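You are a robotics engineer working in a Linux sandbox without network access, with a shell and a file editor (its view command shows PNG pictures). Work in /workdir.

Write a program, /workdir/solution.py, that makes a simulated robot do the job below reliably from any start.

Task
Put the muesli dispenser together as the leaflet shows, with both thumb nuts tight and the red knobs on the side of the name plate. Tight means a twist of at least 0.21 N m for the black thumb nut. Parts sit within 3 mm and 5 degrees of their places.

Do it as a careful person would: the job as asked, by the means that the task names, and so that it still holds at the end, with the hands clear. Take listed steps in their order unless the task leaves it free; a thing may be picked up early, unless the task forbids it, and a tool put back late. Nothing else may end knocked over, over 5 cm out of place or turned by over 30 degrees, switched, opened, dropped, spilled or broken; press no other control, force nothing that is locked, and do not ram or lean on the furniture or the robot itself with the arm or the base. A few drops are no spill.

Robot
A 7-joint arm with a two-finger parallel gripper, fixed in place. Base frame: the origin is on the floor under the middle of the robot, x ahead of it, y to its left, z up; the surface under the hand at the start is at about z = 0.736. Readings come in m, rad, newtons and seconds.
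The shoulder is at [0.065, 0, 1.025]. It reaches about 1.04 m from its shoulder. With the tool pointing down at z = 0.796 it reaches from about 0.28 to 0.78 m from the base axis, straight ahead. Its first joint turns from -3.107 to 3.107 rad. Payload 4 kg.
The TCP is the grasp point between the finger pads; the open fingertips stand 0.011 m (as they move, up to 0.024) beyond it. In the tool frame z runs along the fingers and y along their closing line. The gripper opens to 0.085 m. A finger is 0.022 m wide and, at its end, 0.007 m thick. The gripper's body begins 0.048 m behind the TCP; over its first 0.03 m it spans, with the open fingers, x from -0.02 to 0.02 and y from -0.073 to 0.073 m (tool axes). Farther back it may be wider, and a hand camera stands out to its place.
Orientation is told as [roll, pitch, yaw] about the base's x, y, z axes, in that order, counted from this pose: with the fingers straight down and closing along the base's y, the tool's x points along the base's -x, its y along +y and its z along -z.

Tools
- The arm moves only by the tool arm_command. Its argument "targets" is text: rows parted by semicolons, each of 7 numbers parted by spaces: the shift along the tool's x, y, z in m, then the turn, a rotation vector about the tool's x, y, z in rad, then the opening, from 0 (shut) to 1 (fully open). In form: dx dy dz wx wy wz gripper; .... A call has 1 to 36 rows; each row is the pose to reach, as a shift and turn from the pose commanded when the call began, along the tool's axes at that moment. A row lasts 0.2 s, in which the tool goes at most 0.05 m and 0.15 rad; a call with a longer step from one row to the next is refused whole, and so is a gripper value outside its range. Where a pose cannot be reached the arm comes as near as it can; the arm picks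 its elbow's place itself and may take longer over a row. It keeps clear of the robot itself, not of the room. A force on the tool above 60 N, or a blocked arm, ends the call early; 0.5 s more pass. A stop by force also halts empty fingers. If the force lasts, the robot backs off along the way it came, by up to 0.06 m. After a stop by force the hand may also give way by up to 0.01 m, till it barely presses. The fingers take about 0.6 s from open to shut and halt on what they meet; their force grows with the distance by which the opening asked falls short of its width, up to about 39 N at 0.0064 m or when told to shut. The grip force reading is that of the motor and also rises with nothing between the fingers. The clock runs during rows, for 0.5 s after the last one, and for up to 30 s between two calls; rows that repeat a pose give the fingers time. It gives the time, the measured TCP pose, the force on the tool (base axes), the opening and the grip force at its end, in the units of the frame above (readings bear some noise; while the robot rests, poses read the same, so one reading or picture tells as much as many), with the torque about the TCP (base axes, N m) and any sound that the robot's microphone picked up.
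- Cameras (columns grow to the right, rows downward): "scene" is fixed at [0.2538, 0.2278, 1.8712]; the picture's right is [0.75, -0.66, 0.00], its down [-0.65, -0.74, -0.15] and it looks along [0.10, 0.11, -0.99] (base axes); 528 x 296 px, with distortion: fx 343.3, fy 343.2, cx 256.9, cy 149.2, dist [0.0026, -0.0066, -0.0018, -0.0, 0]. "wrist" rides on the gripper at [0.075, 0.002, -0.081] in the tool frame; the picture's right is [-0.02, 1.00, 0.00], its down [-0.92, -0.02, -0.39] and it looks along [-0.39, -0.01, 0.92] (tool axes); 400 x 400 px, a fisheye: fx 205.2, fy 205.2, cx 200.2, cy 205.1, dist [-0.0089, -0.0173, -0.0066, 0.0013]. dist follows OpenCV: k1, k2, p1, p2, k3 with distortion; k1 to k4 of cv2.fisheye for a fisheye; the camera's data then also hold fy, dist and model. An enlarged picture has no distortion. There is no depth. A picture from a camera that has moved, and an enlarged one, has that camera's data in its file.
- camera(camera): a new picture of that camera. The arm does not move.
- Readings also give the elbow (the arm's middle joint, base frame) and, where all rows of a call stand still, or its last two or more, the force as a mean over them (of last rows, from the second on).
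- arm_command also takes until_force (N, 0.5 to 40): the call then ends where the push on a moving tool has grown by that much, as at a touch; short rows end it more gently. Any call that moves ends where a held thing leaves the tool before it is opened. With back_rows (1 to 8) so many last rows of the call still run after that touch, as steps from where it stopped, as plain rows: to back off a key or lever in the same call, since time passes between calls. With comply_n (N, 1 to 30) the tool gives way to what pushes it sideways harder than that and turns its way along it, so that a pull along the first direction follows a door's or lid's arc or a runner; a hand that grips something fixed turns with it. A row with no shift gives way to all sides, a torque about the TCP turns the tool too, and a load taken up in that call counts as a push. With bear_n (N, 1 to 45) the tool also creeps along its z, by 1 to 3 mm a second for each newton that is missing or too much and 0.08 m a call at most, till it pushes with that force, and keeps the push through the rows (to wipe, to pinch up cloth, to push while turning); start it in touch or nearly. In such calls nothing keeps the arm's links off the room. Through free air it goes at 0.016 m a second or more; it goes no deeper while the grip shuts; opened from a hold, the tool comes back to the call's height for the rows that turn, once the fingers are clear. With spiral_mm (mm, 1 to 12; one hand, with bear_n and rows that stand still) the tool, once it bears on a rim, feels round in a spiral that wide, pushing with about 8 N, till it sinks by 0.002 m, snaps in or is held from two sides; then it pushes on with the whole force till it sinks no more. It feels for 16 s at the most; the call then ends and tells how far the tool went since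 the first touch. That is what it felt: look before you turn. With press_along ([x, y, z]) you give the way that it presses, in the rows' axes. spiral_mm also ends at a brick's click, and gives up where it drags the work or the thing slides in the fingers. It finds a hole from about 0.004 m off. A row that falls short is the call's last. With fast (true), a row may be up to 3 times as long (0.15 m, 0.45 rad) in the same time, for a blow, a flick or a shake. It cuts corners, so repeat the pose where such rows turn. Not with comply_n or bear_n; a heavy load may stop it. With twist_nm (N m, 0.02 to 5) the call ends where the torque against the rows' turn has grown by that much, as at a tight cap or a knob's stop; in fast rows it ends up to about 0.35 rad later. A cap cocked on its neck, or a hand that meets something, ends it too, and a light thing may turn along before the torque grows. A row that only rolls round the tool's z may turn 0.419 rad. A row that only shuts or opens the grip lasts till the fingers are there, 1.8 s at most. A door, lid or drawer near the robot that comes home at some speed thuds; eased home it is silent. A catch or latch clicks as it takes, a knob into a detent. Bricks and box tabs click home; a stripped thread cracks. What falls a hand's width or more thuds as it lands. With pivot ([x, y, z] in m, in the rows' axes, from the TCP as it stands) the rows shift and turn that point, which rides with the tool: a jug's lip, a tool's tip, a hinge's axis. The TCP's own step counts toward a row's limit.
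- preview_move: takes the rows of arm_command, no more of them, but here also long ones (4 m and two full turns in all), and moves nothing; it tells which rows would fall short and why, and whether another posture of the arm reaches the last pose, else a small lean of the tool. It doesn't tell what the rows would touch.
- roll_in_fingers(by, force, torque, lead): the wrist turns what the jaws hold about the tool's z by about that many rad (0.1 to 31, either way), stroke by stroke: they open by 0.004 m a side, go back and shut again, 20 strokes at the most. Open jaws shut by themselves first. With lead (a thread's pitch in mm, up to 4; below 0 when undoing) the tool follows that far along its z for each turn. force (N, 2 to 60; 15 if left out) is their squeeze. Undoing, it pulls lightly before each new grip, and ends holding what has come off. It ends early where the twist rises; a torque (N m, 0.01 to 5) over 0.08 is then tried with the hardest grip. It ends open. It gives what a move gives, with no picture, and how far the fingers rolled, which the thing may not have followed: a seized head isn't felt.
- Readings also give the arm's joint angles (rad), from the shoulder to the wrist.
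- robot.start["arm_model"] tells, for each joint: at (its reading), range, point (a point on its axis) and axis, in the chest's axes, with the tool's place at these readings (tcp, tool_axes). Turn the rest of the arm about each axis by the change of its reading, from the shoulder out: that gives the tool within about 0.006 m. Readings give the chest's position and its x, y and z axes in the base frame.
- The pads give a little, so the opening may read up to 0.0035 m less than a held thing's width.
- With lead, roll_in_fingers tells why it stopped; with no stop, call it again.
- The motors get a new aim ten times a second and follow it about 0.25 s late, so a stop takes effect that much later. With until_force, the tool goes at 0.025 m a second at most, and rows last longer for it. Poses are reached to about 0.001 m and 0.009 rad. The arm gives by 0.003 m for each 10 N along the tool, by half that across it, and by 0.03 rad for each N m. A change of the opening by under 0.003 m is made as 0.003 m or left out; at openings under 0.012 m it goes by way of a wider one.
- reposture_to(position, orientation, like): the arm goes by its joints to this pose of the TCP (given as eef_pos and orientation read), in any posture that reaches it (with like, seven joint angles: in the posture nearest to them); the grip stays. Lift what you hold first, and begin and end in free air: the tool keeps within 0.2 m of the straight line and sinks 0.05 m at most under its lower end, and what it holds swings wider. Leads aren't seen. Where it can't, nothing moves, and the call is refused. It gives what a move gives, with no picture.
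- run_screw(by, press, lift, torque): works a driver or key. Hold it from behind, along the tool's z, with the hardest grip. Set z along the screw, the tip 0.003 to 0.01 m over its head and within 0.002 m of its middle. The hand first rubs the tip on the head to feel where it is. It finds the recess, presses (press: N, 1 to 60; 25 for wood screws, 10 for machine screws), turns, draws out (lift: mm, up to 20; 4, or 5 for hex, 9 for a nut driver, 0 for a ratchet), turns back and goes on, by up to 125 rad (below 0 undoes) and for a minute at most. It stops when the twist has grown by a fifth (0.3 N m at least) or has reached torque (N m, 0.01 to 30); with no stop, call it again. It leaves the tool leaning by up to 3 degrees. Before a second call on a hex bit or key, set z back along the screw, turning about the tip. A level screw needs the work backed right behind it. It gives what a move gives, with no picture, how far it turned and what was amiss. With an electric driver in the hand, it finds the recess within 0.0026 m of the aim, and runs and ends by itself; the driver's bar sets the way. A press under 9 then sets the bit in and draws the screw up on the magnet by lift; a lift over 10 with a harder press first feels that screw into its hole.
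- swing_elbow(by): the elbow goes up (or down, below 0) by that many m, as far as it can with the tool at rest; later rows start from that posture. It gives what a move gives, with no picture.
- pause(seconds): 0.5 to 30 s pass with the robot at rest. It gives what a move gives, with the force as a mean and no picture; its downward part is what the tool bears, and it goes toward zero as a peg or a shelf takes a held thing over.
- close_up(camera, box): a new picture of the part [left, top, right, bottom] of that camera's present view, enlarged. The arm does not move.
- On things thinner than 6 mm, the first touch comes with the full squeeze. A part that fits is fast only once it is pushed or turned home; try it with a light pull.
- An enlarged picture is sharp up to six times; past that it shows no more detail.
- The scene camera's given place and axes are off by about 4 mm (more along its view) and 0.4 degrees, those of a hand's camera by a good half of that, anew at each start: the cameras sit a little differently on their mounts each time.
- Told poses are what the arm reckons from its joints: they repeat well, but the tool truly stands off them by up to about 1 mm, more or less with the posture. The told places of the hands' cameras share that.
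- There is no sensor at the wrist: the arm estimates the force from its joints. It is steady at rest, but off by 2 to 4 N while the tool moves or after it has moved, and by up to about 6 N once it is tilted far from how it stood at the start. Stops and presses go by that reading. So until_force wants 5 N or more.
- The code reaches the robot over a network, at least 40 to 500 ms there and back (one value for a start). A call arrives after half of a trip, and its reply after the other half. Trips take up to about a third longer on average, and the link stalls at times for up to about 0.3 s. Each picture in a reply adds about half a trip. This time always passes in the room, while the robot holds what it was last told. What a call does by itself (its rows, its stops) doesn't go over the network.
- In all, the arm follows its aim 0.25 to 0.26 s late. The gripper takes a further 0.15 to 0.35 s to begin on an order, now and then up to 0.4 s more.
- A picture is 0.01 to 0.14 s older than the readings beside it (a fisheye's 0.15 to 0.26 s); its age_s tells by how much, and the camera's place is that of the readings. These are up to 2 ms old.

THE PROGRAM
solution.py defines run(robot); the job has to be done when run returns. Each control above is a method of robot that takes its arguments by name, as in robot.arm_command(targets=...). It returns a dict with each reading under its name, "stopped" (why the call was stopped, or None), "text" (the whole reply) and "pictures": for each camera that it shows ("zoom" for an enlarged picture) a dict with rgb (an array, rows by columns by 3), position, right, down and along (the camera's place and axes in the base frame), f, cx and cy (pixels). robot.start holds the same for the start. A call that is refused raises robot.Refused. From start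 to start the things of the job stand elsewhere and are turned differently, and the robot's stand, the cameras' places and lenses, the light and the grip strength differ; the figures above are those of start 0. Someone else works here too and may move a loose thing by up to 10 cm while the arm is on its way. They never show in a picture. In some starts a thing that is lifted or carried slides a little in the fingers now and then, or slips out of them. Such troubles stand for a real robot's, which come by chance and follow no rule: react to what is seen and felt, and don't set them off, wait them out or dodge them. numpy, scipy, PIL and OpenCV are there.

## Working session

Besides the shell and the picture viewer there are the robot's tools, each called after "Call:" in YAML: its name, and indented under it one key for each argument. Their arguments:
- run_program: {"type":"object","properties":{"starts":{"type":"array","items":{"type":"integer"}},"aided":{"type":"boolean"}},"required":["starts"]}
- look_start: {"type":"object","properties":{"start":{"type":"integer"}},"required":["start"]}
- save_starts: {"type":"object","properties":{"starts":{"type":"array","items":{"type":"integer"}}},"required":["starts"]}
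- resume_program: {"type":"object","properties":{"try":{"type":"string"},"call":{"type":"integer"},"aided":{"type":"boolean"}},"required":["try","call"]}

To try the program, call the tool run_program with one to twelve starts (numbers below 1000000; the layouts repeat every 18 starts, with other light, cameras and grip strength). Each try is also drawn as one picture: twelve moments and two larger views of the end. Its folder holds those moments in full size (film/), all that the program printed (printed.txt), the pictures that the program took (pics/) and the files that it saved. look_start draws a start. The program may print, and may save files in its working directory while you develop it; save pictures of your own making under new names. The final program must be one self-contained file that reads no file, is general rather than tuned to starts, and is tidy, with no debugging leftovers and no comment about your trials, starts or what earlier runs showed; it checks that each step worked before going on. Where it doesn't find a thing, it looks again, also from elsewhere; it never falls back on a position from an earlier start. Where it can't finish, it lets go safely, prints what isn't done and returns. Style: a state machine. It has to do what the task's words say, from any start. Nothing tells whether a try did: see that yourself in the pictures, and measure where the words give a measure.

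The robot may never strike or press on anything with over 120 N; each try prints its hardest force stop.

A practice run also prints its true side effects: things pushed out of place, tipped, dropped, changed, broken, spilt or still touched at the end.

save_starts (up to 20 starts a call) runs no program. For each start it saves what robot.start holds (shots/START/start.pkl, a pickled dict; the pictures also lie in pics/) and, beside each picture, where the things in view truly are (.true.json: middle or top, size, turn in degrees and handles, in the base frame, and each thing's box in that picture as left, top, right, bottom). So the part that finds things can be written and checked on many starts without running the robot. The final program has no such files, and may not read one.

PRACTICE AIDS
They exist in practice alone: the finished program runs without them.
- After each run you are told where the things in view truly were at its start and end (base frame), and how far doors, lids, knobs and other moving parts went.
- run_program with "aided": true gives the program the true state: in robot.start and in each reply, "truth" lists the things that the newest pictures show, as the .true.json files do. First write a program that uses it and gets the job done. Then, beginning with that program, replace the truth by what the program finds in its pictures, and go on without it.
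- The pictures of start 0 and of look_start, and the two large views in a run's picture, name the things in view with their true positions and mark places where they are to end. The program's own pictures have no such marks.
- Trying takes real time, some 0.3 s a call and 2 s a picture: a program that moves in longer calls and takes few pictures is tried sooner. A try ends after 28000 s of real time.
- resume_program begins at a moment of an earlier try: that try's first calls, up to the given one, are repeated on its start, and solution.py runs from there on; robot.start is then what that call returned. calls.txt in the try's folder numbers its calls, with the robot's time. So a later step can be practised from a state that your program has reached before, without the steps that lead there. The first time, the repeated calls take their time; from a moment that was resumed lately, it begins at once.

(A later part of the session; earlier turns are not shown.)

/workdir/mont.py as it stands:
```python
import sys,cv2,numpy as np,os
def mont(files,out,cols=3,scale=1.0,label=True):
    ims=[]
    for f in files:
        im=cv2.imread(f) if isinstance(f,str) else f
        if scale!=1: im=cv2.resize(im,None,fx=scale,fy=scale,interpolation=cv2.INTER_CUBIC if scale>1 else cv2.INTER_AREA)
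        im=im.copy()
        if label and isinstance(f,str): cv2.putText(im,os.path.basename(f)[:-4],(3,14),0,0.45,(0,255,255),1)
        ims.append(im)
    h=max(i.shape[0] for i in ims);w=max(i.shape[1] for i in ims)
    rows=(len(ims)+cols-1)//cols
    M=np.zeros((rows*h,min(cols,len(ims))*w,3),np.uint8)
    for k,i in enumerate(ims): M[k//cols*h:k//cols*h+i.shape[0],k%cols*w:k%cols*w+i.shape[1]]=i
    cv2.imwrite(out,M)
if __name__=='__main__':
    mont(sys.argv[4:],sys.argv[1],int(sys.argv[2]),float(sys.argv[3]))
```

```bash
cd /workdir && sed -n 84,200p runs/025_start227/log.txt | cut -c1-170
```

```text
  fit_seated12 pan 0.75/402 moved [0.1 0.4 0.2] [ 0.  0. -0.] true [-0.4 -0.3  0.2] tilt 0/0.1 yaw -0.3 
== accept [pan] call 84 cpu 42
  ACCEPT pan [0.1 0.4 0.2] askew 0.4 drift 0.4
== choose [grate] call 84 cpu 42
== plan [grate] call 84 cpu 42
== approach [grate] call 84 cpu 43
  grip grate cost 0.00 w 2.8 polar [-18. 514. 772. -25.  24.  47.] 
   c85 t184 arm_ [ 549.7 -160.   921.5] F [-0.  1. -1.] Tz 0.40 w20.0 g0 q3567 [0.  0.3 1.8 0.6]  
   c86 t185 arm_ [ 549.7 -160.   921.6] F [-0.  1. -1.] Tz 0.38 w14.7 g0 q3567 [0.  0.3 1.8 0.6]  
  fit_part13 grate 0.87/1005 moved [ 1.1  1.  -0. ] [ 0.  -0.  -0.1] true [-0.3 -0.  -0.4] tilt 0/0.0 yaw -0.5 
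   c90 t190 arm_ [ 547.2 -159.7  832.4] F [0. 1. 1.] Tz 0.17 w14.7 g0 q3567 [0.  0.3 1.6 0.6]  
  fit_part14 grate 0.84/1939 moved [0.1 0.1 0.1] [ 0. -0. -0.] true [-0.5  0.  -0.3] tilt 0/0.0 yaw -0.5 
== grasp [grate] call 93 cpu 45
## NEWPLACE grate [ 627. -205.  748.] yaw -62.0 tilt 0 call 94
   c94 t196 arm_ 10 [ 548.2 -159.   772. ] F [-0.  2.  0.] Tz 0.40 w14.7 g0 q3567 [0.  0.3 1.5 0.5]  
   c95 t198 arm_ [ 548.1 -159.1  771.9] F [-0.  2.  0.] Tz 0.39 w0.0 g35 q3567 [0.  0.3 1.5 0.5]  
!! TROUBLE grasp grate the fingers missed
== recover [grate] call 95 cpu 45
   c96 t200 arm_ [ 548.1 -159.   771.9] F [-0.  2.  0.] Tz 0.39 w14.7 g0 q3567 [0.  0.3 1.5 0.5]  
   c97 t204 arm_ 15 [ 548.5 -158.1  832.2] F [-1.  1. -1.] Tz 0.01 w14.7 g0 q3567 [0.  0.3 1.6 0.6]  
== look_about [grate] call 97 cpu 45
   c98 t209 arm_ [ 424.  -263.2 1122.3] F [ 1.  1. -1.] Tz -0.15 w14.7 g0 q3567 [ 0.2 -0.   1.2  0. ]  
   c100 t212 arm_ [ 576.5 -236.  1123.7] F [-1.  2. -1.] Tz -0.08 w14.7 g0 q3567 [ 0.2 -0.1  1.4  0.1]  
   c102 t215 arm_ [ 495.1 -105.9 1122.6] F [ 0.  2. -0.] Tz -0.22 w14.7 g0 q3567 [ 0.1 -0.   1.2  0. ]  
== review [grate] call 103 cpu 45
== find_parts [grate] call 103 cpu 45
  found grate [ 628.7 -206.1  747.6] lean 0 share 0.84 cpu 1
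  find15 grate 0.84/1585 moved [ 0.9 -0.   0. ] [0.  0.  1.1] true [ 1.7 -1.1 -0.4] tilt 0/0.0 yaw -0.1 
  found chute [ 622.7 -215.8  779.5] lean 23 share 0.75 cpu 27
  find16 chute 0.75/1331 moved [ 0.2 -0.7  1.3] [-1.6  1.3 -0.3] true [ -71.3 -404.8    4.5] tilt 0/22.6 yaw -69.5 LOOSE
== choose [grate] call 103 cpu 74
== plan [grate] call 103 cpu 74
== approach [grate] call 103 cpu 75
  grip grate cost 0.10 w 2.8 polar [-13. 555. 772. -23.  26.  41.] 
   c104 t248 arm_ [ 599.3 -128.7  922.4] F [-0.  2.  1.] Tz 0.23 w14.7 g0 q3567 [0.  0.3 2.  0.6]  
   c105 t250 arm_ [ 599.3 -128.6  922.6] F [-0.  3.  1.] Tz 0.24 w14.7 g0 q3567 [0.  0.3 2.  0.6]  
  fit_part17 grate 0.90/828 moved [ 1.2  0.7 -0. ] [ 0. -0. -0.] true [ 0.5 -0.5 -0.4] tilt 0/0.0 yaw -0.1 
   c109 t255 arm_ [ 599.  -126.9  832.3] F [ 1.  0. -0.] Tz 0.14 w14.7 g0 q3567 [0.  0.3 1.8 0.6]  
  fit_part18 grate 0.88/1626 moved [0.2 0.2 0. ] [-0.  -0.  -0.1] true [ 0.2 -0.4 -0.4] tilt 0/0.0 yaw -0.2 
== grasp [grate] call 112 cpu 76
   c113 t261 arm_ 10 [ 599.6 -127.1  772.1] F [-1.  2.  2.] Tz 0.35 w14.7 g0 q3567 [0.  0.3 1.7 0.5]  
   c114 t263 arm_ [ 599.7 -127.1  772.4] F [-1.  2.  2.] Tz 0.33 w2.9 g39 q3567 [0.  0.3 1.7 0.5]  
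== lift [grate] call 114 cpu 76
   c115 t265 arm_ [ 600.5 -127.   832.7] F [-0.  1. -2.] Tz 0.08 w2.9 g39 q3567 [0.  0.3 1.8 0.6]  
  fit_load19 grate 0.92/543 moved [ 0.3 -0.2  0.4] [0.2 0.4 0.3] true [-0.1  0.4 -0.2] tilt 0/0.4 yaw 0.2 
== bring [grate] call 118 cpu 77
!! TROUBLE bring grate there is no free way
== recover [grate] call 118 cpu 81
   c119 t275 arm_ 12 [ 600.5 -127.4  892.4] F [-2.  1. -1.] Tz 0.01 w2.9 g39 q3567 [0.1 0.3 1.9 0.6]  
== set_down [grate] call 119 cpu 82
   c120 t284 arm_ [ 652.2 -414.1  980.7] F [-1.  0.  1.] Tz -0.20 w2.9 g38 q3567 [-0.  -0.5  1.7 -1.5]  
   c121 t287 arm_ [ 646.3 -456.1  802.9] F [-2.  1.  4.] Tz -0.02 w2.9 g38 q3567 [-0.1 -0.5  1.2 -1.5]  
  fit_load20 grate 0.90/628 moved [ 0.2 -0.3  0.1] [ 0.1 -0.   0.2] true [ 0.3 -0.6 -0.4] tilt 1/0.6 yaw -0.0 
   c125 t292 arm_ 8 [ 647.3 -456.2  776.3] F [-1.  1.  1.] Tz -0.23 w2.9 g39 q3567 [-0.1 -0.5  1.2 -1.5]  
   c126 t293 arm_ 8 [ 647.7 -456.4  772.3] F [-2.  2.  2.] Tz -0.34 w2.9 g39 q3567 [-0.1 -0.6  1.2 -1.5]  
   c127 t295 arm_ [ 647.6 -456.4  771. ] F [-1.  0.  0.] Tz -0.24 w14.7 g0 q3567 [-0.1 -0.6  1.2 -1.5]  
   c128 t298 arm_ [ 647.7 -456.6  821.4] F [-2. -0.  2.] Tz -0.12 w14.7 g0 q3567 [-0.1 -0.5  1.2 -1.5]  
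== choose [grate] call 128 cpu 82
== plan [grate] call 128 cpu 82
== approach [grate] call 128 cpu 83
  grip grate cost 0.00 w 2.8 polar [-32. 595. 771.  40. -21.  62.] 
   c129 t305 arm_ [ 566.2 -317.2  933.3] F [ 0. -1.  4.] Tz 0.04 w14.7 g0 q3567 [-0.9 -0.1  0.8  1.3]  
   c130 t307 arm_ [ 563.4 -315.5  920.4] F [-3.  1.  4.] Tz -0.27 w14.7 g0 q3567 [-0.9 -0.   0.8  1.4]  
   c131 t310 swin 0.3 [ 563.8 -315.1  920.5] F [-2. -1.  2.] Tz -0.02 w14.7 g0 q3567 [-0.2 -0.8  1.   1.9]  EXTRA {'out of reach, approached as far as the arm can': 'row 
   c132 t311 arm_ [ 563.8 -315.1  920.4] F [-2. -1.  2.] Tz -0.01 w14.7 g0 q3567 [-0.2 -0.8  1.   1.9]  
  fit_part21 grate 0.67/673 moved [-0.3  1.  -0. ] [-0.  -0.  -0.3] true [ 0.5 -0.2  3.6] tilt 6/0.0 yaw -0.3 
   c136 t316 arm_ [ 563.3 -316.5  831.3] F [-0. -1.  2.] Tz -0.01 w14.7 g0 q3567 [-0.2 -0.9  0.8  2.1]  
  fit_part22 grate 0.66/1149 moved [-1.7 -0.2 -0. ] [-0.   0.  -0.1] true [-5.5 10.6  3.6] tilt 6/0.0 yaw -0.4 
== grasp [grate] call 139 cpu 84
   c140 t322 arm_ 10 [ 559.4 -307.6  782.7] F [-2.  0.  3.] Tz -0.22 w14.7 g0 q3567 [-0.3 -0.9  0.7  2.2] STOP in row 14: the force on the tool changed by as much as was 
!! TROUBLE grasp grate something is in the fingers' way
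== recover [grate] call 140 cpu 84
   c141 t326 arm_ 15 [ 558.6 -307.   842.4] F [-1. -1.  1.] Tz -0.24 w14.7 g0 q3567 [-0.3 -0.9  0.8  2.1]  
== look_about [grate] call 141 cpu 84
   c142 t330 arm_ [ 455.7 -372.1 1123.6] F [-2.  0.  1.] Tz -0.12 w14.7 g0 q3567 [ 0.4 -0.2  1.3  0.1]  
   c144 t333 arm_ [ 575.1 -346.2 1122.3] F [-0.  1.  1.] Tz 0.04 w14.7 g0 q3567 [ 0.3 -0.2  1.5  0.1]  
   c146 t336 arm_ [ 554.6 -223.9 1123.3] F [-0.  1.  1.] Tz -0.16 w14.7 g0 q3567 [ 0.3 -0.1  1.3  0.1]  
== review [grate] call 147 cpu 85
== find_parts [grate] call 147 cpu 85
  found chute [ 596.  -346.2  764.3] lean 85 share 0.74 cpu 9
  find23 chute 0.74/1409 moved [5.2 0.1 0.9] [-0.4 -4.8 -2.1] true [ -98.  -535.2  -10.7] tilt 0/85.2 yaw -71.9 LOOSE
== choose [grate] call 147 cpu 94
== plan [grate] call 147 cpu 94
== approach [grate] call 147 cpu 95
  grip grate cost 0.20 w 2.8 polar [ -38.  733.  772.   32.  -14. -113.] 
   c148 t352 arm_ [ 641.1 -444.9  921.7] F [ 0. -0.  3.] Tz 0.12 w14.7 g0 q3567 [ 0.4 -1.   1.5 -1.5]  
   c149 t354 arm_ [ 641.1 -445.   921.7] F [ 1. -0.  3.] Tz 0.13 w14.7 g0 q3567 [ 0.4 -1.   1.5 -1.5]  
  fit_part24 grate 0.83/684 moved [-0.5  1.  -4.1] [5.2 0.7 1.3] true [ 0.7 -0.8 -0.6] tilt 6/5.3 yaw 0.0 LOOSE
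   c153 t359 arm_ [ 641.3 -462.5  825.5] F [-0. -0.  3.] Tz 0.10 w14.7 g0 q3567 [ 0.3 -1.   1.4 -1.4]  
  fit_part25 grate 0.74/1418 moved [-0.1  0.4 -0.6] [ 1.3 -0.1  0.2] true [ 0.7 -0.6 -1.2] tilt 6/6.5 yaw 0.2 LOOSE
== grasp [grate] call 156 cpu 97
   c157 t365 arm_ 10 [ 645.4 -458.9  765.1] F [-1.  0.  4.] Tz 0.06 w14.7 g0 q3567 [ 0.3 -1.1  1.3 -1.3]  
   c158 t368 arm_ [ 645.5 -459.   765.4] F [-1. -1.  2.] Tz 0.05 w2.9 g39 q3567 [ 0.3 -1.1  1.3 -1.3]  
== lift [grate] call 158 cpu 97
   c159 t371 arm_ 15 [ 645.4 -459.2  825.8] F [-1. -1.  2.] Tz -0.02 w2.9 g38 q3567 [ 0.3 -1.1  1.4 -1.4]  
  fit_load26 grate 0.92/615 moved [ 0.1 -0.6  1.8] [-0.5  0.3  0.7] true [ 0.7 -0.6 -0.2] tilt 6/6.4 yaw 0.8 
== bring [grate] call 162 cpu 97
## NEWPLACE grate [590.  33. 941.] yaw -90.0 tilt 12 call 163
   c163 t381 arm_ [595.8 115.2 965.4] F [-0.  1.  1.] Tz 0.15 w2.9 g39 q3567 [ 0.4 -0.3  2.  -0.1]  
   c164 t385 arm_ [549.9 189.8 830.5] F [-0.  1.  1.] Tz 0.23 w2.9 g39 q3567 [ 0.3 -0.2  1.9  0.2]  
== align [grate] call 164 cpu 98
  fit_load27 grate 0.92/637 moved [ 0.3 -0.1 -0.3] [-0.4 -0.1  0.2] true [-0.3 -0.3  0.1] tilt 1/0.3 yaw 0.0 
  fit_stand28 base 0.76/309 moved [-0.9  0.1  0.9] [ 0. -0. -0.] true [-0.4  0.3  1. ] tilt 0/0.0 yaw -0.0 
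  OFF [-0.9 -0.1 40.1] [-0.2 -0.2 -0.6] 
   c168 t389 arm_ [548.  190.5 806.5] F [-1.  2. -1.] Tz 0.33 w2.9 g38 q3567 [ 0.3 -0.2  1.9  0.2]  
  fit_load29 grate 0.86/624 moved [ 0.4 -0.9 -0.2] [-0.9 -0.2  0.1] true [-0.1  0.6  0.5] tilt 1/0.4 yaw 0.4 
  fit_stand30 base 0.67/212 moved [-1.  -0.6  1. ] [ 0.  -0.   0.2] true [-1.1  0.   1.1] tilt 0/0.0 yaw 0.2 
  OFF [ 0.2 -0.6 16.4] [-0.2 -0.4 -0.4] 
   c172 t393 arm_ [547.2 190.  807.4] F [-0. -1. -1.] Tz 0.13 w2.9 g39 q3567 [ 0.3 -0.2  1.9  0.2]  
  fit_load31 grate 0.85/621 moved [ 0.3 -1.5 -0.7] [-2.  -0.1  0. ] true [0.3 0.2 0.1] tilt 1/1.0 yaw -0.1 
  fit_stand32 base 0.68/219 moved [-0.9 -0.4  1. ] [ 0.  -0.   0.1] true [-0.8  0.   1.1] tilt 0/0.0 yaw 0.1 
  OFF [-0.4 -0.7 17. ] [-1.   0.2  0.1] 
== insert [grate] call 175 cpu 99
   c176 t397 arm_ 8 [547.  190.4 792.9] F [-1.  2. -1.] Tz 0.40 w2.9 g38 q3567 [ 0.3 -0.2  1.9  0.2]  
   c177 t398 arm_ 8 [547.4 190.5 790.4] F [0. 4. 2.] Tz 0.50 w2.9 g38 q3567 [ 0.3 -0.2  1.9  0.2]  
  fit_load33 grate 0.95/491 moved [ 0.4 -0.6  0.1] [-0.8  0.   0.2] true [0.4 0.5 0.1] tilt 1/1.1 yaw 0.1 
  fit_stand34 base 0.70/338 moved [-0.9 -0.4  0.9] [ 0.  -0.   0.2] true [-0.8  0.   1. ] tilt 0/0.0 yaw 0.2 
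```

```bash
cd /workdir && cat src/g_plan.py
```

```text
# ------------------------------------------------------------------ planning

HOVER, APPROACH, OVERVIEW, CRUISE = 0.025, 0.06, 0.15, 0.17
MOST_LEAN, HALF_PAD = 68 * DEG, 0.011
CLOCKWISE, LEAST_SWING = -1, 1.2


class Grip:
    """The tool's pose in a part's frame, with the width held and the opening before and after.

    Once shut, a grip has no slant.
    """

    def __init__(self, site, lean, slant, side, size):
        scale, lean = size * MM, lean * DEG
        point, approach = np.array(site.point) * scale, np.array(site.approach, float)
        along, closing = turn(site.closing * lean) @ approach, side * site.closing
        self.width = site.width * scale
        self.gape = min(self.width + 2 * site.margin * MM, FULL_OPENING)
        # The square end of the pad is set over the point so that its leading corner just uses the room.
        pad = point - approach * (HALF_PAD * (math.cos(lean) + abs(math.sin(lean))) - site.room * scale)
        pad -= 0.6 * HALF_PAD * (along - approach * math.cos(lean))
        axes = np.column_stack([np.cross(closing, along), closing, along])
        square = frame(pad - along * (fingertip(self.width) - HALF_PAD), axes)
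        self.pinch = frame(carry(inverse(square), point))
        self.pose = square @ self.pinch @ frame(rotation=turn(X * slant * DEG)) @ inverse(self.pinch)
        self.shut = Grip(site, lean / DEG, 0, side, size) if slant else self
        self.cost = site.cost + (site.far_side_cost if side < 0 else 0) + 0.03 * abs(slant)
        self.wall = -approach @ axes if site.width < 4 else None

    def drawn_off(self, tool, distance):
        """The tool taken off the part: along a thin wall, or else as near to straight up as the fingers allow."""
        way = way_up(tool) if self.wall is None else tool[:3, :3] @ self.wall
        return raised(shifted(tool, way * min(distance, APPROACH)), max(distance - APPROACH, 0))


def grips_for(kind, size):
    """The grips in which only the pads meet the part; those on a thin wall are free by their sites."""
    part = Body(kind, SHAPES[kind], frame(), size)
    grips = [Grip(site, *way, size) for site in KINDS[kind].sites for way in itertools.product(site.leans, site.slants, SIDES)]
    return [grip for grip in grips
            if grip.wall is not None or clearance(hand_at(grip.shut.pose, grip.width + 4 * MM), [part]) > 0.5 * MM]


def awkwardness(tools):
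    """A cost for a tool that leans, that closes on a slant or that has its camera underneath."""
    camera, slant, lean = tools[..., 2, 0], np.abs(tools[..., 2, 1]), np.arccos(np.clip(-tools[..., 2, 2], -1, 1))
    return np.where(lean < MOST_LEAN, 0.5 * lean + slant + 0.4 * np.maximum(-camera, 0), np.inf)


def ranked(grips, kind, *poses):
    """The grips that come from above where a part is taken and where it is left, each with its least cost, cheapest first."""
    likes = KINDS[kind].likenesses()
    costs = [grip.cost + sum(awkwardness(pose @ likes @ hold.pose).min() for pose, hold in zip(poses, (grip, grip.shut)))
             for grip in grips]
    return [(costs[k], grips[k]) for k in np.argsort(costs) if costs[k] < math.inf]


def way_up(tool):
    """The steepest direction along the pads."""
    return unit(UP - tool[2, 1] * tool[:3, 1] - 0.01 * tool[:3, 2])


class Room:
    """What stands on the table, and which poses and ways are free for the arm."""

    def __init__(self, table):
        self.table = table
        self.stand = self.leaflet = None
        self.loose = []
        self.known_top = np.zeros((0, 2))

    def note_top(self):
        """The table reaches at least as far as the things that stand on it."""
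        feet = np.vstack([self.known_top] + [body.corners()[:, :2] for body in self.bodies()])
        self.known_top = cv2.convexHull(feet.astype(np.float32))[:, 0]

    def rests(self, part):
        """Whether a part lies on the table in one of its steady ways."""
        ups = np.array([(rest.pose @ KINDS[part.kind].likenesses())[:, 2, :3] for rest in rest_poses(part)])
        return abs(part.bottom - self.table) < 3 * MM and (ups @ part.pose[2, :3]).max() > math.cos(1 * DEG)

    def bodies(self, but=None):
        return [body for body in (self.stand, self.leaflet, *self.loose) if body is not None and body is not but]

    def free_space(self, tool, opening, obstacles, load=None, limit=0.02):
        """How near the arm, and a load given in the tool's frame, come to the obstacles."""
        least = limit
        for body in [hand_at(tool, opening)] + ([load.at(tool @ load.pose)] if load else []):
            if body.bottom < self.table + 0.5 * MM:
                return 0.0
            least = clearance(body, obstacles, least)
        spheres = arm_spheres(tool)
        return min([least] + [body.distance_to(spheres, least + 0.055) - 0.055 for body in obstacles])

    def admits(self, tool, opening, part=None):
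        """Whether the hand can still get to a pose that was planned as free."""
        return strain(tool) < math.inf and self.free_space(tool, opening, self.bodies(but=part), limit=1 * MM) > -1 * MM

    def lets_swing(self, tool, direction, opening, obstacles):
        """Whether a hand that swings about a stud may go on into this pose."""
        return (strain(tool) < 0.6 and direction * polar_of(tool)[5] < 1.6
                and self.free_space(tool, opening, obstacles, limit=2 * MM) >= 0)

    def stance(self, grip, part, rise, obstacles, bound=math.inf):
        """The cheapest of a part's like poses for this grip, with the way in from above: (cost, pose)."""
        options = []
        threads = part.kind == "nut" and abs(np.abs(self.stand.local(part.position)) - (POST_X, 0, STUD_TOP)).max() < 10
        swings = CLOCKWISE * np.linspace(LEAST_SWING, 0, 4) if threads else ()
        for pose in part.pose @ KINDS[part.kind].likenesses():
            tool = pose @ grip.pose
            if awkwardness(tool) < bound:
                cost = max(strain(tool), strain(raised(tool, rise))) + awkwardness(tool) + 0.03 * abs(polar_of(tool)[5])
                options.append((cost, pose))
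        best = (bound, None)
        for cost, pose in sorted(options, key=lambda option: option[0]):
            if cost >= best[0]:
                break
            tool = pose @ grip.pose
            if strain(frame((*grip.drawn_off(tool, rise)[:2, 3], tool[2, 3] + rise), tool[:3, :3])) == math.inf:
                continue
            space = self.free_space(tool, grip.width, obstacles, limit=0.012)
            for height in np.linspace(0, max(rise + HOVER, APPROACH), 4):
                if space > 1 * MM:
                    space = self.free_space(grip.drawn_off(tool, height), grip.gape, obstacles, limit=space)
            cost += 50 * (0.012 - space)
            if space > 1 * MM and cost < best[0] and all(
                    self.lets_swing(swung(tool, part.position, swing), CLOCKWISE, grip.gape, obstacles) for swing in swings):
                best = (cost, pose)
        return best if best[1] is not None else (math.inf, None)

    def transfer(self, part, goal, rise, grips, bound=math.inf):
        """The best of the grips to take a part to a goal pose: (cost, grip, pose taken, pose left), or None."""
        obstacles, best = self.bodies(but=part), None
        for least, grip in ranked(grips, part.kind, part.pose, goal):
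            if least >= bound:
                break
            take, taken = self.stance(grip, part, APPROACH, obstacles, bound - grip.cost)
            if taken is not None:
                leave, left = self.stance(grip.shut, part.at(goal), rise, obstacles, bound - grip.cost - take)
                if left is not None:
                    bound = grip.cost + take + leave
                    best = (bound, grip, taken, left)
        return best

    def workable(self, part, rise, ranking, obstacles, most):
        """The first few of the ranked grips that the arm can take on a part where it is."""
        fitting = (grip for _, grip in ranking if self.stance(grip, part, rise, obstacles)[1] is not None)
        return list(itertools.islice(fitting, most))

    def spots(self, part):
        """The roomiest places for a part, on the stretch of table where things were seen standing."""
        low, high, least = self.known_top.min(0), self.known_top.max(0), min(part.reach, 0.055)
        rated = []
        for x, y in itertools.product(*[np.arange(a, b, 0.02) for a, b in zip(low, high)]):
            spot, inside = np.array([x, y, self.table]), cv2.pointPolygonTest(self.known_top, (x, y), True)
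            if inside > 0.04 and 0.33 < norm((spot - SHOULDER)[:2]) < 0.68:
                column = spot + np.outer((0.005, 0.05, 0.1, 0.15), UP)
                space = min(body.distance_to(column, 0.14) for body in self.bodies(but=part))
                if space > least:
                    rated.append((min(space, inside + 0.05) - 0.03 * norm(spot - part.position), spot))
        chosen = []
        for _, spot in sorted(rated, key=lambda pair: -pair[0]):
            if all(norm(spot - other) > 0.08 for other in chosen):
                chosen.append(spot)
        return chosen[:5]

    def standings(self, part, rest):
        """For each free spot, the ways round in which a part can lie there in the given pose of rest."""
        yaws = [0.0] if len(yaws_for(rest)) == 1 else np.arange(0, 2 * math.pi, 30 * DEG)
        for spot in self.spots(part):
            poses = [upright(spot, yaw) @ rest.pose for yaw in yaws]
            ways = [part.at(pose) for pose in poses if all(
                clearance(part.at(raised(pose, height)), self.bodies(but=part)) > 8 * MM for height in (0, 0.05, 0.12))]
            if ways:
                yield ways

    def route(self, start, goal, opening, load):
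        """Legs of poses that lead up, across and down to the goal, or None."""
        obstacles = self.bodies()
        first, last = polar_of(start), polar_of(goal)

        def leg(a, b):
            count = 2 + int(max(np.abs(b - a) * (35, 50, 50, 12, 12, 8)))
            return [within_reach(pose_of(polar)) for polar in np.linspace(a, b, count)]

        def space_on(poses, limit):
            for pose in poses:
                limit = self.free_space(pose, opening, obstacles, load, limit) if limit > 0 else limit
            return limit

        def lowest(pose):
            bodies = [hand_at(pose, opening)] + ([load.at(pose @ load.pose)] if load else [])
            return min(body.bottom for body in bodies)

        direct = leg(first, last)
        at_ends, near = space_on([start, goal], 0.025), gap_between(start, goal)[0] < 0.05
        if near or min(map(lowest, direct)) > self.table + CRUISE:
            if space_on(direct, 0.025) > (0.8 * max(at_ends, 0) if near else 0.024):
                return [direct]
        floor = self.table + CRUISE + max(pose[2, 3] - lowest(pose) for pose in direct)
        best = (0.0, None)
        for height in floor + np.arange(0, 0.36, 0.04):
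            for drawn_in in (0, 0.1):
                over = [np.array([*end[:2], max(end[2], height), *end[3:]]) for end in (first, last)]
                inner = [end - (0, min(drawn_in, max(end[1] - 0.36, 0)), 0, 0, 0, 0) for end in over]
                corners = [first, over[0], *inner, over[1], last]
                legs = [leg(a, b) for a, b in zip(corners, corners[1:])]
                space = space_on(legs[1] + legs[2] + legs[3], 0.024) / 3
                if space > best[0]:
                    space = space_on(legs[0][1:] + legs[4][:-1], space)
                if space > best[0] + 0.5 * MM:
                    best = (space, legs)
                if space > 0.007:
                    return legs
        return best[1]
```

```bash
cd /workdir && sed -n 1,50p runs/025_start227/log.txt | grep -v "^   c" | cut -c1-170; ls runs/025_start227/film; cat dev/rp.py | head -60
```

```text
== unfold [pan] call 3 cpu 1
== survey [pan] call 6 cpu 1
== find_base [pan] call 32 cpu 1
== calibrate [pan] call 32 cpu 10
== find_parts [pan] call 42 cpu 13
  found deck [461.   38.8 737.5] lean 0 share 0.91 cpu 3
  found pan [304.1 278.7 741.4] lean 0 share 0.83 cpu 2
  found grate [ 578.1 -237.6  747.6] lean 0 share 0.82 cpu 2
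  found hopper [529.4 444.1 796.1] lean 0 share 0.84 cpu 1
  found hopper [979.4 -93.7 796.1] lean 0 share 0.80 cpu 1
  found lid [426.8 305.1 749.8] lean 0 share 0.94 cpu 1
  found lid [686.4 -66.2 749.8] lean 0 share 0.85 cpu 1
  found chute [358.7 458.8 774.8] lean 0 share 0.84 cpu 4
  found chute [ 585.  -449.6  760. ] lean 90 share 0.82 cpu 4
  found wheel [490.5 637.5 749.8] lean 0 share 0.88 cpu 2
  found wheel [ 843.  -184.5  749.7] lean 0 share 0.83 cpu 2
  found nut [305.2 539.6 740.3] lean 0 share 0.81 cpu 0
  found nut [ 745.  -216.9  740.4] lean 0 share 0.81 cpu 0
== choose [pan] call 42 cpu 30
== plan [pan] call 42 cpu 30
== approach [pan] call 42 cpu 31
  grip pan cost 0.00 w 2.4 polar [ 52. 325. 763.   0.   0.  63.] 
  fit_part0 pan 0.80/288 moved [-1.5  1.3 -0. ] [-0.  -0.  -0.1] true [-0.5 -1.2  0.3] tilt 0/0.0 yaw -0.1 
  fit_part1 pan 0.78/521 moved [0.1 0.3 0. ] [-0. -0.  0.] true [-0.8 -1.2  0.4] tilt 0/0.0 yaw -0.1 
== grasp [pan] call 52 cpu 31
00_0s.png
01_40s.png
02_112s.png
03_184s.png
04_305s.png
05_439s.png
06_617s.png
07_852s.png
08_1108s.png
09_1373s.png
10_1605s.png
11_1847s.png
from lib import *
def job_at(name,step,k=0,state='plan'):
    R=Rec(name); steps=leaflet_steps(); left=len(steps)-[s.name for s in steps].index(step)
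    r=[x for x in R.rec if x['state']==state and x['left']==left][k]
    j=Job.__new__(Job); j.room=room=Room(r['table']); room.stand=B(r['stand']); room.leaflet=B(r['leaflet']); room.loose=[B(b) for b in r['loose']]; room.known_top=r['top']
    j.built=r['built']; j.drawn=r.get('drawn',r['built']); j.steps=steps[-left:]; j.mirages=[]; j.focus=r['focus']; j.attempts=j.balked=0; j.anchor=room.stand.pose
    for s in steps:
        if s.name in j.built: room.stand=room.stand.joined(Body(s.kind,SHAPES[s.kind],room.stand.pose@j.built[s.name],room.stand.size))
    j.grips={k:grips_for(k,room.stand.size) for k in KINDS}; j.R=R; j.r=r
    return j
def pol(p): return (polar_of(p)/(DEG,MM,MM,DEG,DEG,DEG)).round()
def why(j,part,rise,grips,ob):
    from collections import Counter
    c=Counter()
    for g in grips:
        for pose in part.pose@KINDS[part.kind].likenesses():
            t=pose@g.pose
            if awkwardness(t)==math.inf: continue
            if joints_for(t) is None or joints_for(raised(t,rise)) is None: c['reach']+=1
            elif max(strain(t),strain(raised(t,rise)))==math.inf: c['strain']+=1
            elif j.room.free_space(t,g.gape,[],limit=0.01)<MM: c['table']+=1
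            else: c[','.join(sorted({b.kind for b in ob for h in (0,0.03,0.06,0.085) if j.room.free_space(raised(t,h),g.gape,[b],limit=0.01)<MM})) or 'ok']+=1
    return dict(c)
if __name__=='__main__':
    j=job_at(sys.argv[1],sys.argv[2],int(sys.argv[3]) if len(sys.argv)>3 else 0)
    print('seat',bearing_of(j.seat()[:3,3]))
    for p in j.wanted():
        ob=j.room.bodies(but=p); G=j.grips[p.kind]
        print(p.kind,p.centre,'r %.3f lean %.0f'%(bearing_of(p.centre)[1],lean_of(p.pose)/DEG),'rests',j.room.rests(p),why(j,p,APPROACH,G,ob))
    print('goal',why(j,p.at(j.seat()),j.entry,G,ob),[(round(g.cost,1),pol(j.room.stance(g,p.at(j.seat()),j.entry,ob)[1]@g.pose)[3:]) for g in j.room.workable(p.at(j.seat()),j.entry,ranked(G,p.kind,j.seat()),ob,30)])
    t0=time.time(); e=next(filter(None,j.errands(j.wanted())),None); print(e and (pol(e.part.pose@e.grip.pose),e.spot is not None and (e.spot[:3,3],pol(e.spot@e.grip.pose))),time.time()-t0)
```

```bash
cd /workdir && cat src/e_search.py && cat dev/lib.py && cat dev/fd2.py
```

```text
# -------------------------------------------------------------------- search

CELL, LAYER, BINS, CHART_BYTES = 2.5 * MM, 6 * MM, 16, 70e6


def edge_channels(image):
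    """Edge strength by direction: toward lighter, toward redder, and of either sign."""
    light = image.mean(2) + 25
    redness = (image[..., 0] - image[..., 1:].mean(2)) / light
    off = wrap(np.arange(256) * 2 * math.pi / 256 - np.arange(BINS)[:, None] * 2 * math.pi / BINS)
    lobes = np.clip(1.5 - np.abs(off) / (18 * DEG), 0, 1).astype(np.float32)
    either = lobes.reshape(2, BINS // 2, -1).max(0)
    for field, half, directions in ((np.log(light), 0.25, lobes), (redness, 0.1, lobes), (np.log(light), 0.06, either)):
        size, angle = cv2.cartToPolar(*[cv2.Sobel(field, cv2.CV_32F, dx, 1 - dx, scale=0.25) for dx in (1, 0)])
        size, angle = np.maximum(size - 0.03, 0), (angle * 128 / math.pi).astype(int) % 256
        for lobe in directions:
            channel = (lobe[angle] * (255 * size / (size + half))).astype(np.uint8)
            yield cv2.GaussianBlur(cv2.dilate(channel, np.ones((3, 3))), (0, 0), 1.0)


class Sheet:
    """The edges in a view, redrawn as if the camera looked straight down."""

    def __init__(self, view, table):
        self.eye = view.pose[:3, 3]
        self.step = CELL / 2 / (self.eye[2] - table)
        corners = view.rays(np.array([(0, 0), (1, 0), (0, 1), (1, 1)]) * view.limits)
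        corners = np.clip(corners[:, :2] / np.maximum(-corners[:, 2:], 0.1), -1, 1)
        self.low = corners.min(0)
        across = np.stack(np.meshgrid(*[np.arange(a, b + self.step, self.step)
                                        for a, b in zip(self.low, corners.max(0))]), -1)
        pixels = view.project(self.eye + np.dstack([across, -np.ones(across.shape[:2])]))[0]
        sparse = pixels[::4, ::4]
        free = view.first_hits(sparse.reshape(-1, 2), [view.hand])[1].reshape(sparse.shape[:2]) != HAND
        free = cv2.resize(cv2.erode(free.astype(np.uint8), np.ones((5, 5))), pixels.shape[1::-1])
        weight = (free * view.shows(pixels) * np.exp(-(across ** 2).sum(2) / 0.12)).astype(np.float32)
        shrink = functools.partial(cv2.resize, dsize=None, fx=0.7, fy=0.7)
        self.weight, self.channels = shrink(weight), np.array(list(map(shrink, edge_channels(view.colours(pixels)))))
        self.low, self.step = self.low + 0.2 * self.step, self.step / 0.7


class Chart:
    """Edges over a part of the table, gathered from several views for any height."""

    def __init__(self, sheets, table, middle, radius):
        self.sheets, self.table, self.layers = sheets, table, {}
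        self.axes = [np.arange(value - radius, value + radius, CELL) for value in middle[:2]]
        self.cells = len(self.axes[1]), len(self.axes[0])

    def layer(self, number, channel):
        """One channel at one height. They are made eight at a time, and the oldest are dropped."""
        key = number, channel // 8
        if key not in self.layers:
            if len(self.layers) * 8 * math.prod(self.cells) > CHART_BYTES:
                del self.layers[next(iter(self.layers))]
            total, weights = np.zeros((8, *self.cells), np.float32), np.full(self.cells, 1e-9, np.float32)
            for sheet in self.sheets:
                drop = max(sheet.eye[2] - self.table - number * LAYER, 0.01)
                x, y = [np.rint(((axis - eye) / drop - low) / sheet.step).astype(int)
                        for axis, eye, low in zip(self.axes, sheet.eye, sheet.low)]
                rows = slice(*np.searchsorted(y, (0, sheet.weight.shape[0])))
                columns = slice(*np.searchsorted(x, (0, sheet.weight.shape[1])))
                weight = sheet.weight[y[rows]][:, x[columns]]
                total[:, rows, columns] += sheet.channels[8 * key[1]:][:8, y[rows]][:, :, x[columns]] * weight
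                weights[rows, columns] += weight
            self.layers[key] = (total / weights).astype(np.uint8)
        self.layers[key] = self.layers.pop(key)
        return self.layers[key][channel % 8]

    def scores(self, points, bins, lighter, redder):
        """For each cell, how well edge points agree with the chart when set off from that cell."""
        signed = (bins + BINS // 2 * (lighter + redder < 0)) % BINS
        channels = np.where(lighter != 0, signed, np.where(redder != 0, BINS + signed, 2 * BINS + bins % (BINS // 2)))
        total, (height, width) = np.zeros(self.cells, np.uint16), self.cells
        for (x, y, z), channel in zip(np.rint(points / (CELL, CELL, LAYER)).astype(int), channels):
            if abs(x) < width and abs(y) < height:
                total[max(-y, 0):height - y, max(-x, 0):width - x] += \
                    self.layer(z, channel)[max(y, 0):height + y, max(x, 0):width + x]
        return total / np.float32(255 * len(points))

    def places(self, body, count, taken=(), anywhere=0, yaws=None, heights=(0.0,)):
        """For each height the likeliest places, with their scores, of a body that is given resting at the origin.

        So many of them lie beside the bodies that have taken some of the table, and so many more anywhere.
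        """
        above = {"rgb": np.zeros((600, 600, 3)), "position": 2 * UP, "right": (1, 0, 0), "down": (0, -1, 0),
                 "along": -UP, "f": 2000, "cx": 300, "cy": 300}
        outline = Outline(View(above, Lens("above", above), hand_at(frame(9 * UP), 0)), body, [])
        points = body.point(outline.local)
        pick = np.flatnonzero(points[:, 2] < (0.09 if body.kind == "leaflet" else 0.15))
        pick = np.random.default_rng(0).permutation(pick)
        pick = pick[np.argsort(np.arange(len(pick)) / (1 + 2 * np.abs(outline.lighter + outline.redder)[pick]))][:90]
        angles = np.arctan2(-outline.normals[pick, 1], outline.normals[pick, 0])
        found = []
        for height in heights:
            best, best_yaw = np.zeros(self.cells, np.float32), np.zeros(self.cells, np.float32)
            for yaw in yaws_for(body) if yaws is None else yaws:
                bins = np.rint((angles + yaw) * BINS / (2 * math.pi)).astype(int)
                scores = self.scores(carry(upright(UP * height, yaw), points[pick]), bins,
                                     outline.lighter[pick], outline.redder[pick])
                best_yaw[scores > best] = yaw
                best = np.maximum(best, scores)
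            for number in range(anywhere + count):
                for other in taken if number == anywhere else ():
                    cells = (other.corners()[:, :2] - (self.axes[0][0], self.axes[1][0])) / CELL
                    cv2.fillConvexPoly(best, cv2.convexHull(cells.astype(np.int32)), 0)
                row, column = np.unravel_index(best.argmax(), best.shape)
                pose = upright((self.axes[0][column], self.axes[1][row], self.table + height), best_yaw[row, column])
                found.append((float(best[row, column]), body.at(pose @ body.pose)))
                cv2.circle(best, (int(column), int(row)), 4 + 3 * max(number - anywhere - 1, 0), 0, -1)
        return found


ON_TABLE = (5 * MM, 5 * MM, 0.3 * MM, 0, 0, 0.1, 0)
LOOSE = (5 * MM, 5 * MM, 6 * MM, 0.12, 0.12, 0.12, 0)
SEATED = (1 * MM, 1 * MM, 0.3 * MM, 0.2 * DEG, 0.2 * DEG, 1 * DEG, 0)
SEEN, SURE = 0.5, 0.72


def resting(body, turn_by=(0, 0, 0)):
    """The body after that turn (degrees), lying over the origin."""
    body = body.at(frame(rotation=turn(np.array(turn_by) * DEG)))
    return body.at(shifted(body.pose, (*-body.centre[:2], -body.bottom)))


def rest_poses(body):
    return [resting(body, turn_by) for turn_by in ((0, 0, 0), *KINDS[body.kind].rests)]


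def lookalikes(body):
    about = body.seat(body.shape.centre)
    changes = [frame(np.array(change[3:] or (0, 0, 0)) * MM, turn(np.array(change[:3]) * DEG))
               for change in KINDS[body.kind].lookalikes]
    return [body] + [body.at(about @ change @ inverse(about) @ body.pose) for change in changes]


def tilted_poses(body):
    """The body in all the tilts in which it may lean on something."""
    kind, step = KINDS[body.kind], np.clip(1.2 / body.reach, 9, 22.5)
    span = 360 / kind.copies if kind.axis[2] else 360
    return [resting(body, (tilt * math.cos(side), tilt * math.sin(side), 0))
            for tilt in np.arange(step, kind.most_tilt, step)
            for side in np.linspace(0, span * DEG, math.ceil(span * math.sin(tilt * DEG) / step), endpoint=False)]


def nearest_views(views, body, count):
    skin = body.skin()[::5]
    views = [view for view in views if view.shows(view.project(skin)[0]).mean() > 0.25]
    return sorted(views, key=lambda view: norm((view.pose[:3, 3] - body.centre)[:2]))[:count]


def yaws_for(body):
    """Turns about the vertical that are worth telling apart."""
    kind = KINDS[body.kind]
    copies = kind.copies if abs(body.pose[2, :3] @ kind.axis) > 0.99 else 1
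    if copies > 4:
        return [0.0]
    return np.arange(0, 2 * math.pi / copies, 2 * CELL / np.linalg.norm(body.corners()[:, :2], axis=1).max())


def plainness(body, views, others):
    """The share of a body's faces that the views show as even and in the colour of their paint."""
    agree = [False] * 10
    for outline in outlines_of(body, views, others, 1 * MM):
        view = outline.view
        edges, depth = view.project(body.point(outline.local))
        step = max(view.focal / np.median(depth) * MM, 1)
        corners = view.project(body.corners())[0]
        pixels = np.stack(np.meshgrid(*np.linspace(corners.min(0), corners.max(0), 24).T), -1).reshape(-1, 2)
        own, paint = view.first_hits(pixels, [body])
        inside = view.shows(pixels) & (own < view.first_hits(pixels, others + [view.hand])[0])
        inside &= np.linalg.norm(pixels[:, None] - edges, axis=2).min(1) > 2.5 * step
        colours = view.colours(pixels[:, None] + circle(1.5 * step, 4))
        light = colours.mean(2) + 25
        red, green, blue = ((colours.mean(1) + 10) / (view.lens.ground + 10)).T
        painted = ((red > 1.4 * blue) == (paint == RED)) & ((paint != DARK) | (green < 0.75))
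        agree.extend((painted & (np.ptp(light, axis=1) < 0.2 * light.mean(1)))[inside])
    return np.mean(agree)


def propped(body, others, table):
    """Whether a body lies on one of the others, or leans on one with its foot on the table."""
    if body.bottom < table + 0.02:
        return clearance(body, others) < 8 * MM
    return any(clearance(body.at(raised(body.pose, -drop * MM)), others) < 1 * MM for drop in (4, 8, 12))


def best_fits(places, views, others, freedom=ON_TABLE, most=7):
    """The likeliest free places of a body tried against the views: the fits that hold, with their merits."""
    widest = 8 * MM if freedom == LOOSE else 5 * MM
    table = min([other.bottom for other in others], default=0)
    places = (place for place in sorted(places, key=lambda place: -place[0])
              if place[0] > 0.2 and clearance(place[1], others) > -6 * MM
              and (freedom != LOOSE or propped(place[1], others, table)))
    fits = []
    for score, body in itertools.islice(places, most):
        chosen = nearest_views(views, body, 4 if body.reach < 0.16 else 6)
        fit = Fit(body, chosen, others, frame(body.centre), freedom, widest, 2 * MM)
        sunk = freedom == LOOSE and fit.body.bottom < table - 5 * MM
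        if fit.share > SEEN and not sunk and plainness(fit.body, chosen, others) >= KINDS[body.kind].plain:
            fit.share -= 0.2 * (len(chosen) == 1)
            fits.append((score + fit.share, fit))
    return fits


def best_body(places, views, others, freedom):
    fits = best_fits(places, views, others, freedom, 3)
    return max(fits, key=lambda pair: pair[0])[1].body if fits else None


def share_seen(body, views, others):
    """How much of a body's outline the views show about where it is thought to be."""
    return Fit(body, views, others, body.pose, SEATED, 2.5 * MM, 1.5 * MM).share
import glob,pickle,sys,time,os
os.environ.setdefault('OPENBLAS_NUM_THREADS','1')
sys.path.insert(0,'/workdir')
from mont import mont
for f in sorted(glob.glob('/workdir/src/*.py')): exec(compile(open(f).read(),f,'exec'))
np.set_printoptions(suppress=True,precision=3,linewidth=200)
def overlay(v,bodies,others=(),k=1.5,dist=0.001):
    im=cv2.resize(v.image[:,:,::-1].astype('u1'),None,fx=k,fy=k,interpolation=cv2.INTER_CUBIC)
    for b in bodies:
        ol=Outline(v,b,[o for o in list(bodies)+list(others) if o is not b])
        if len(ol):
            ol.match(dist); P,g,t,sp,_=ol.misses(dist*0.4)
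            for u,tt in zip(v.project(P)[0],t): cv2.circle(im,tuple(int(x) for x in ((u+0.5)*k-0.5)*8),8,(0,200,0) if tt>0.12 else (255,0,255),-1,cv2.LINE_AA,3)
    return im
def truth_body(t,size=None,z0=None):
    k=t['name'].split()[-1]; L=dict(base=310,pan=220,grate=208,deck=306,chute=58,wheel=41,hopper=100,lid=104,nut=28,leaflet=455)[k]
    b=Body(k,SHAPES[k],upright([*t['centre'][:2],z0 or t['foot_top_z'][0]],t['yaw']*DEG),size or t['size'][0]/L/MM)
    if k=='wheel': b.pose=b.seat((0,13,18.3))
    return b
class Rec:
    def __init__(s,name):
        d=pickle.load(open(f'/workdir/runs/{name}/rec.pkl','rb')); s.rec=d['rec']; s.pics=d['pics']; s.d=d
        s.lens=Lens('wrist',{}); s.lens.error=s.rec[-1]['error']; s.lens.ground=np.median([np.median(v.image[::8,::8],(0,1)) for v in s.views('survey')],0)
    def view(s,c):
        p=s.pics[c]; v=View(dict(p,rgb=cv2.imdecode(p['png'],1)),s.lens if p['cam']=='wrist' else Lens('scene',{}),hand_at(p['tool'],p['width'])); v.call=c; return v
    def views(s,state,k=0):
        i=[j for j,r in enumerate(s.rec) if r['state']==state][k]; hi=s.rec[i+1]['call'] if i+1<len(s.rec) else 1e9
        return [s.view(c) for c in s.pics if s.rec[i]['call']<c<=hi]
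    def at(s,state,k=0): return [r for r in s.rec if r['state']==state][k]
def B(t): return t and Body(t[0],SHAPES[t[0]],t[1],t[2])
from fd import *
import lib
for a in sys.argv[1:]:
    name,step,k=a.split(':')[:3]; j=at_find(name,step,int(k)); kind=j.step.kind
    known=[b for b in j.room.loose if b.kind==kind]
    T=[t for t in truths(j,kind) if all(norm(b.centre-t['centre'])>0.02 for b in known) and not (t['tilt']<2 and t['centre'][2]>j.room.table+0.11)]
    p=np.array(eval(a.split(':')[3]) if a.count(':')>2 else T[0]['centre']); print(a,p,T and T[0]['tilt'])
    def bf(places, views, others, freedom=ON_TABLE, most=7):
        gap, widest = (8 * MM, 8 * MM) if freedom == LOOSE else (math.inf, 5 * MM)
        n=0
        for i,(s,b) in enumerate(sorted(places,key=lambda p:-p[0])):
            if norm(b.centre-p)<0.015 and n<3:
                n+=1; ch=nearest_views(views,b,4); f=Fit(b,ch,others,frame(b.centre),freedom,widest,2*MM)
                print('  rank',i,'score %.2f clear %.0f lean %.0f share %.2f plain %.2f err %.0f'%(s,1e3*clearance(b,others),lean_of(f.body.pose)/DEG,f.share,plainness(f.body,ch,others),1e3*norm(f.body.centre-p)),len(ch),'L' if freedom==LOOSE else '')
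        return []
    lib.best_fits=bf; list(j.sightings(kind,*j.charts()))
```

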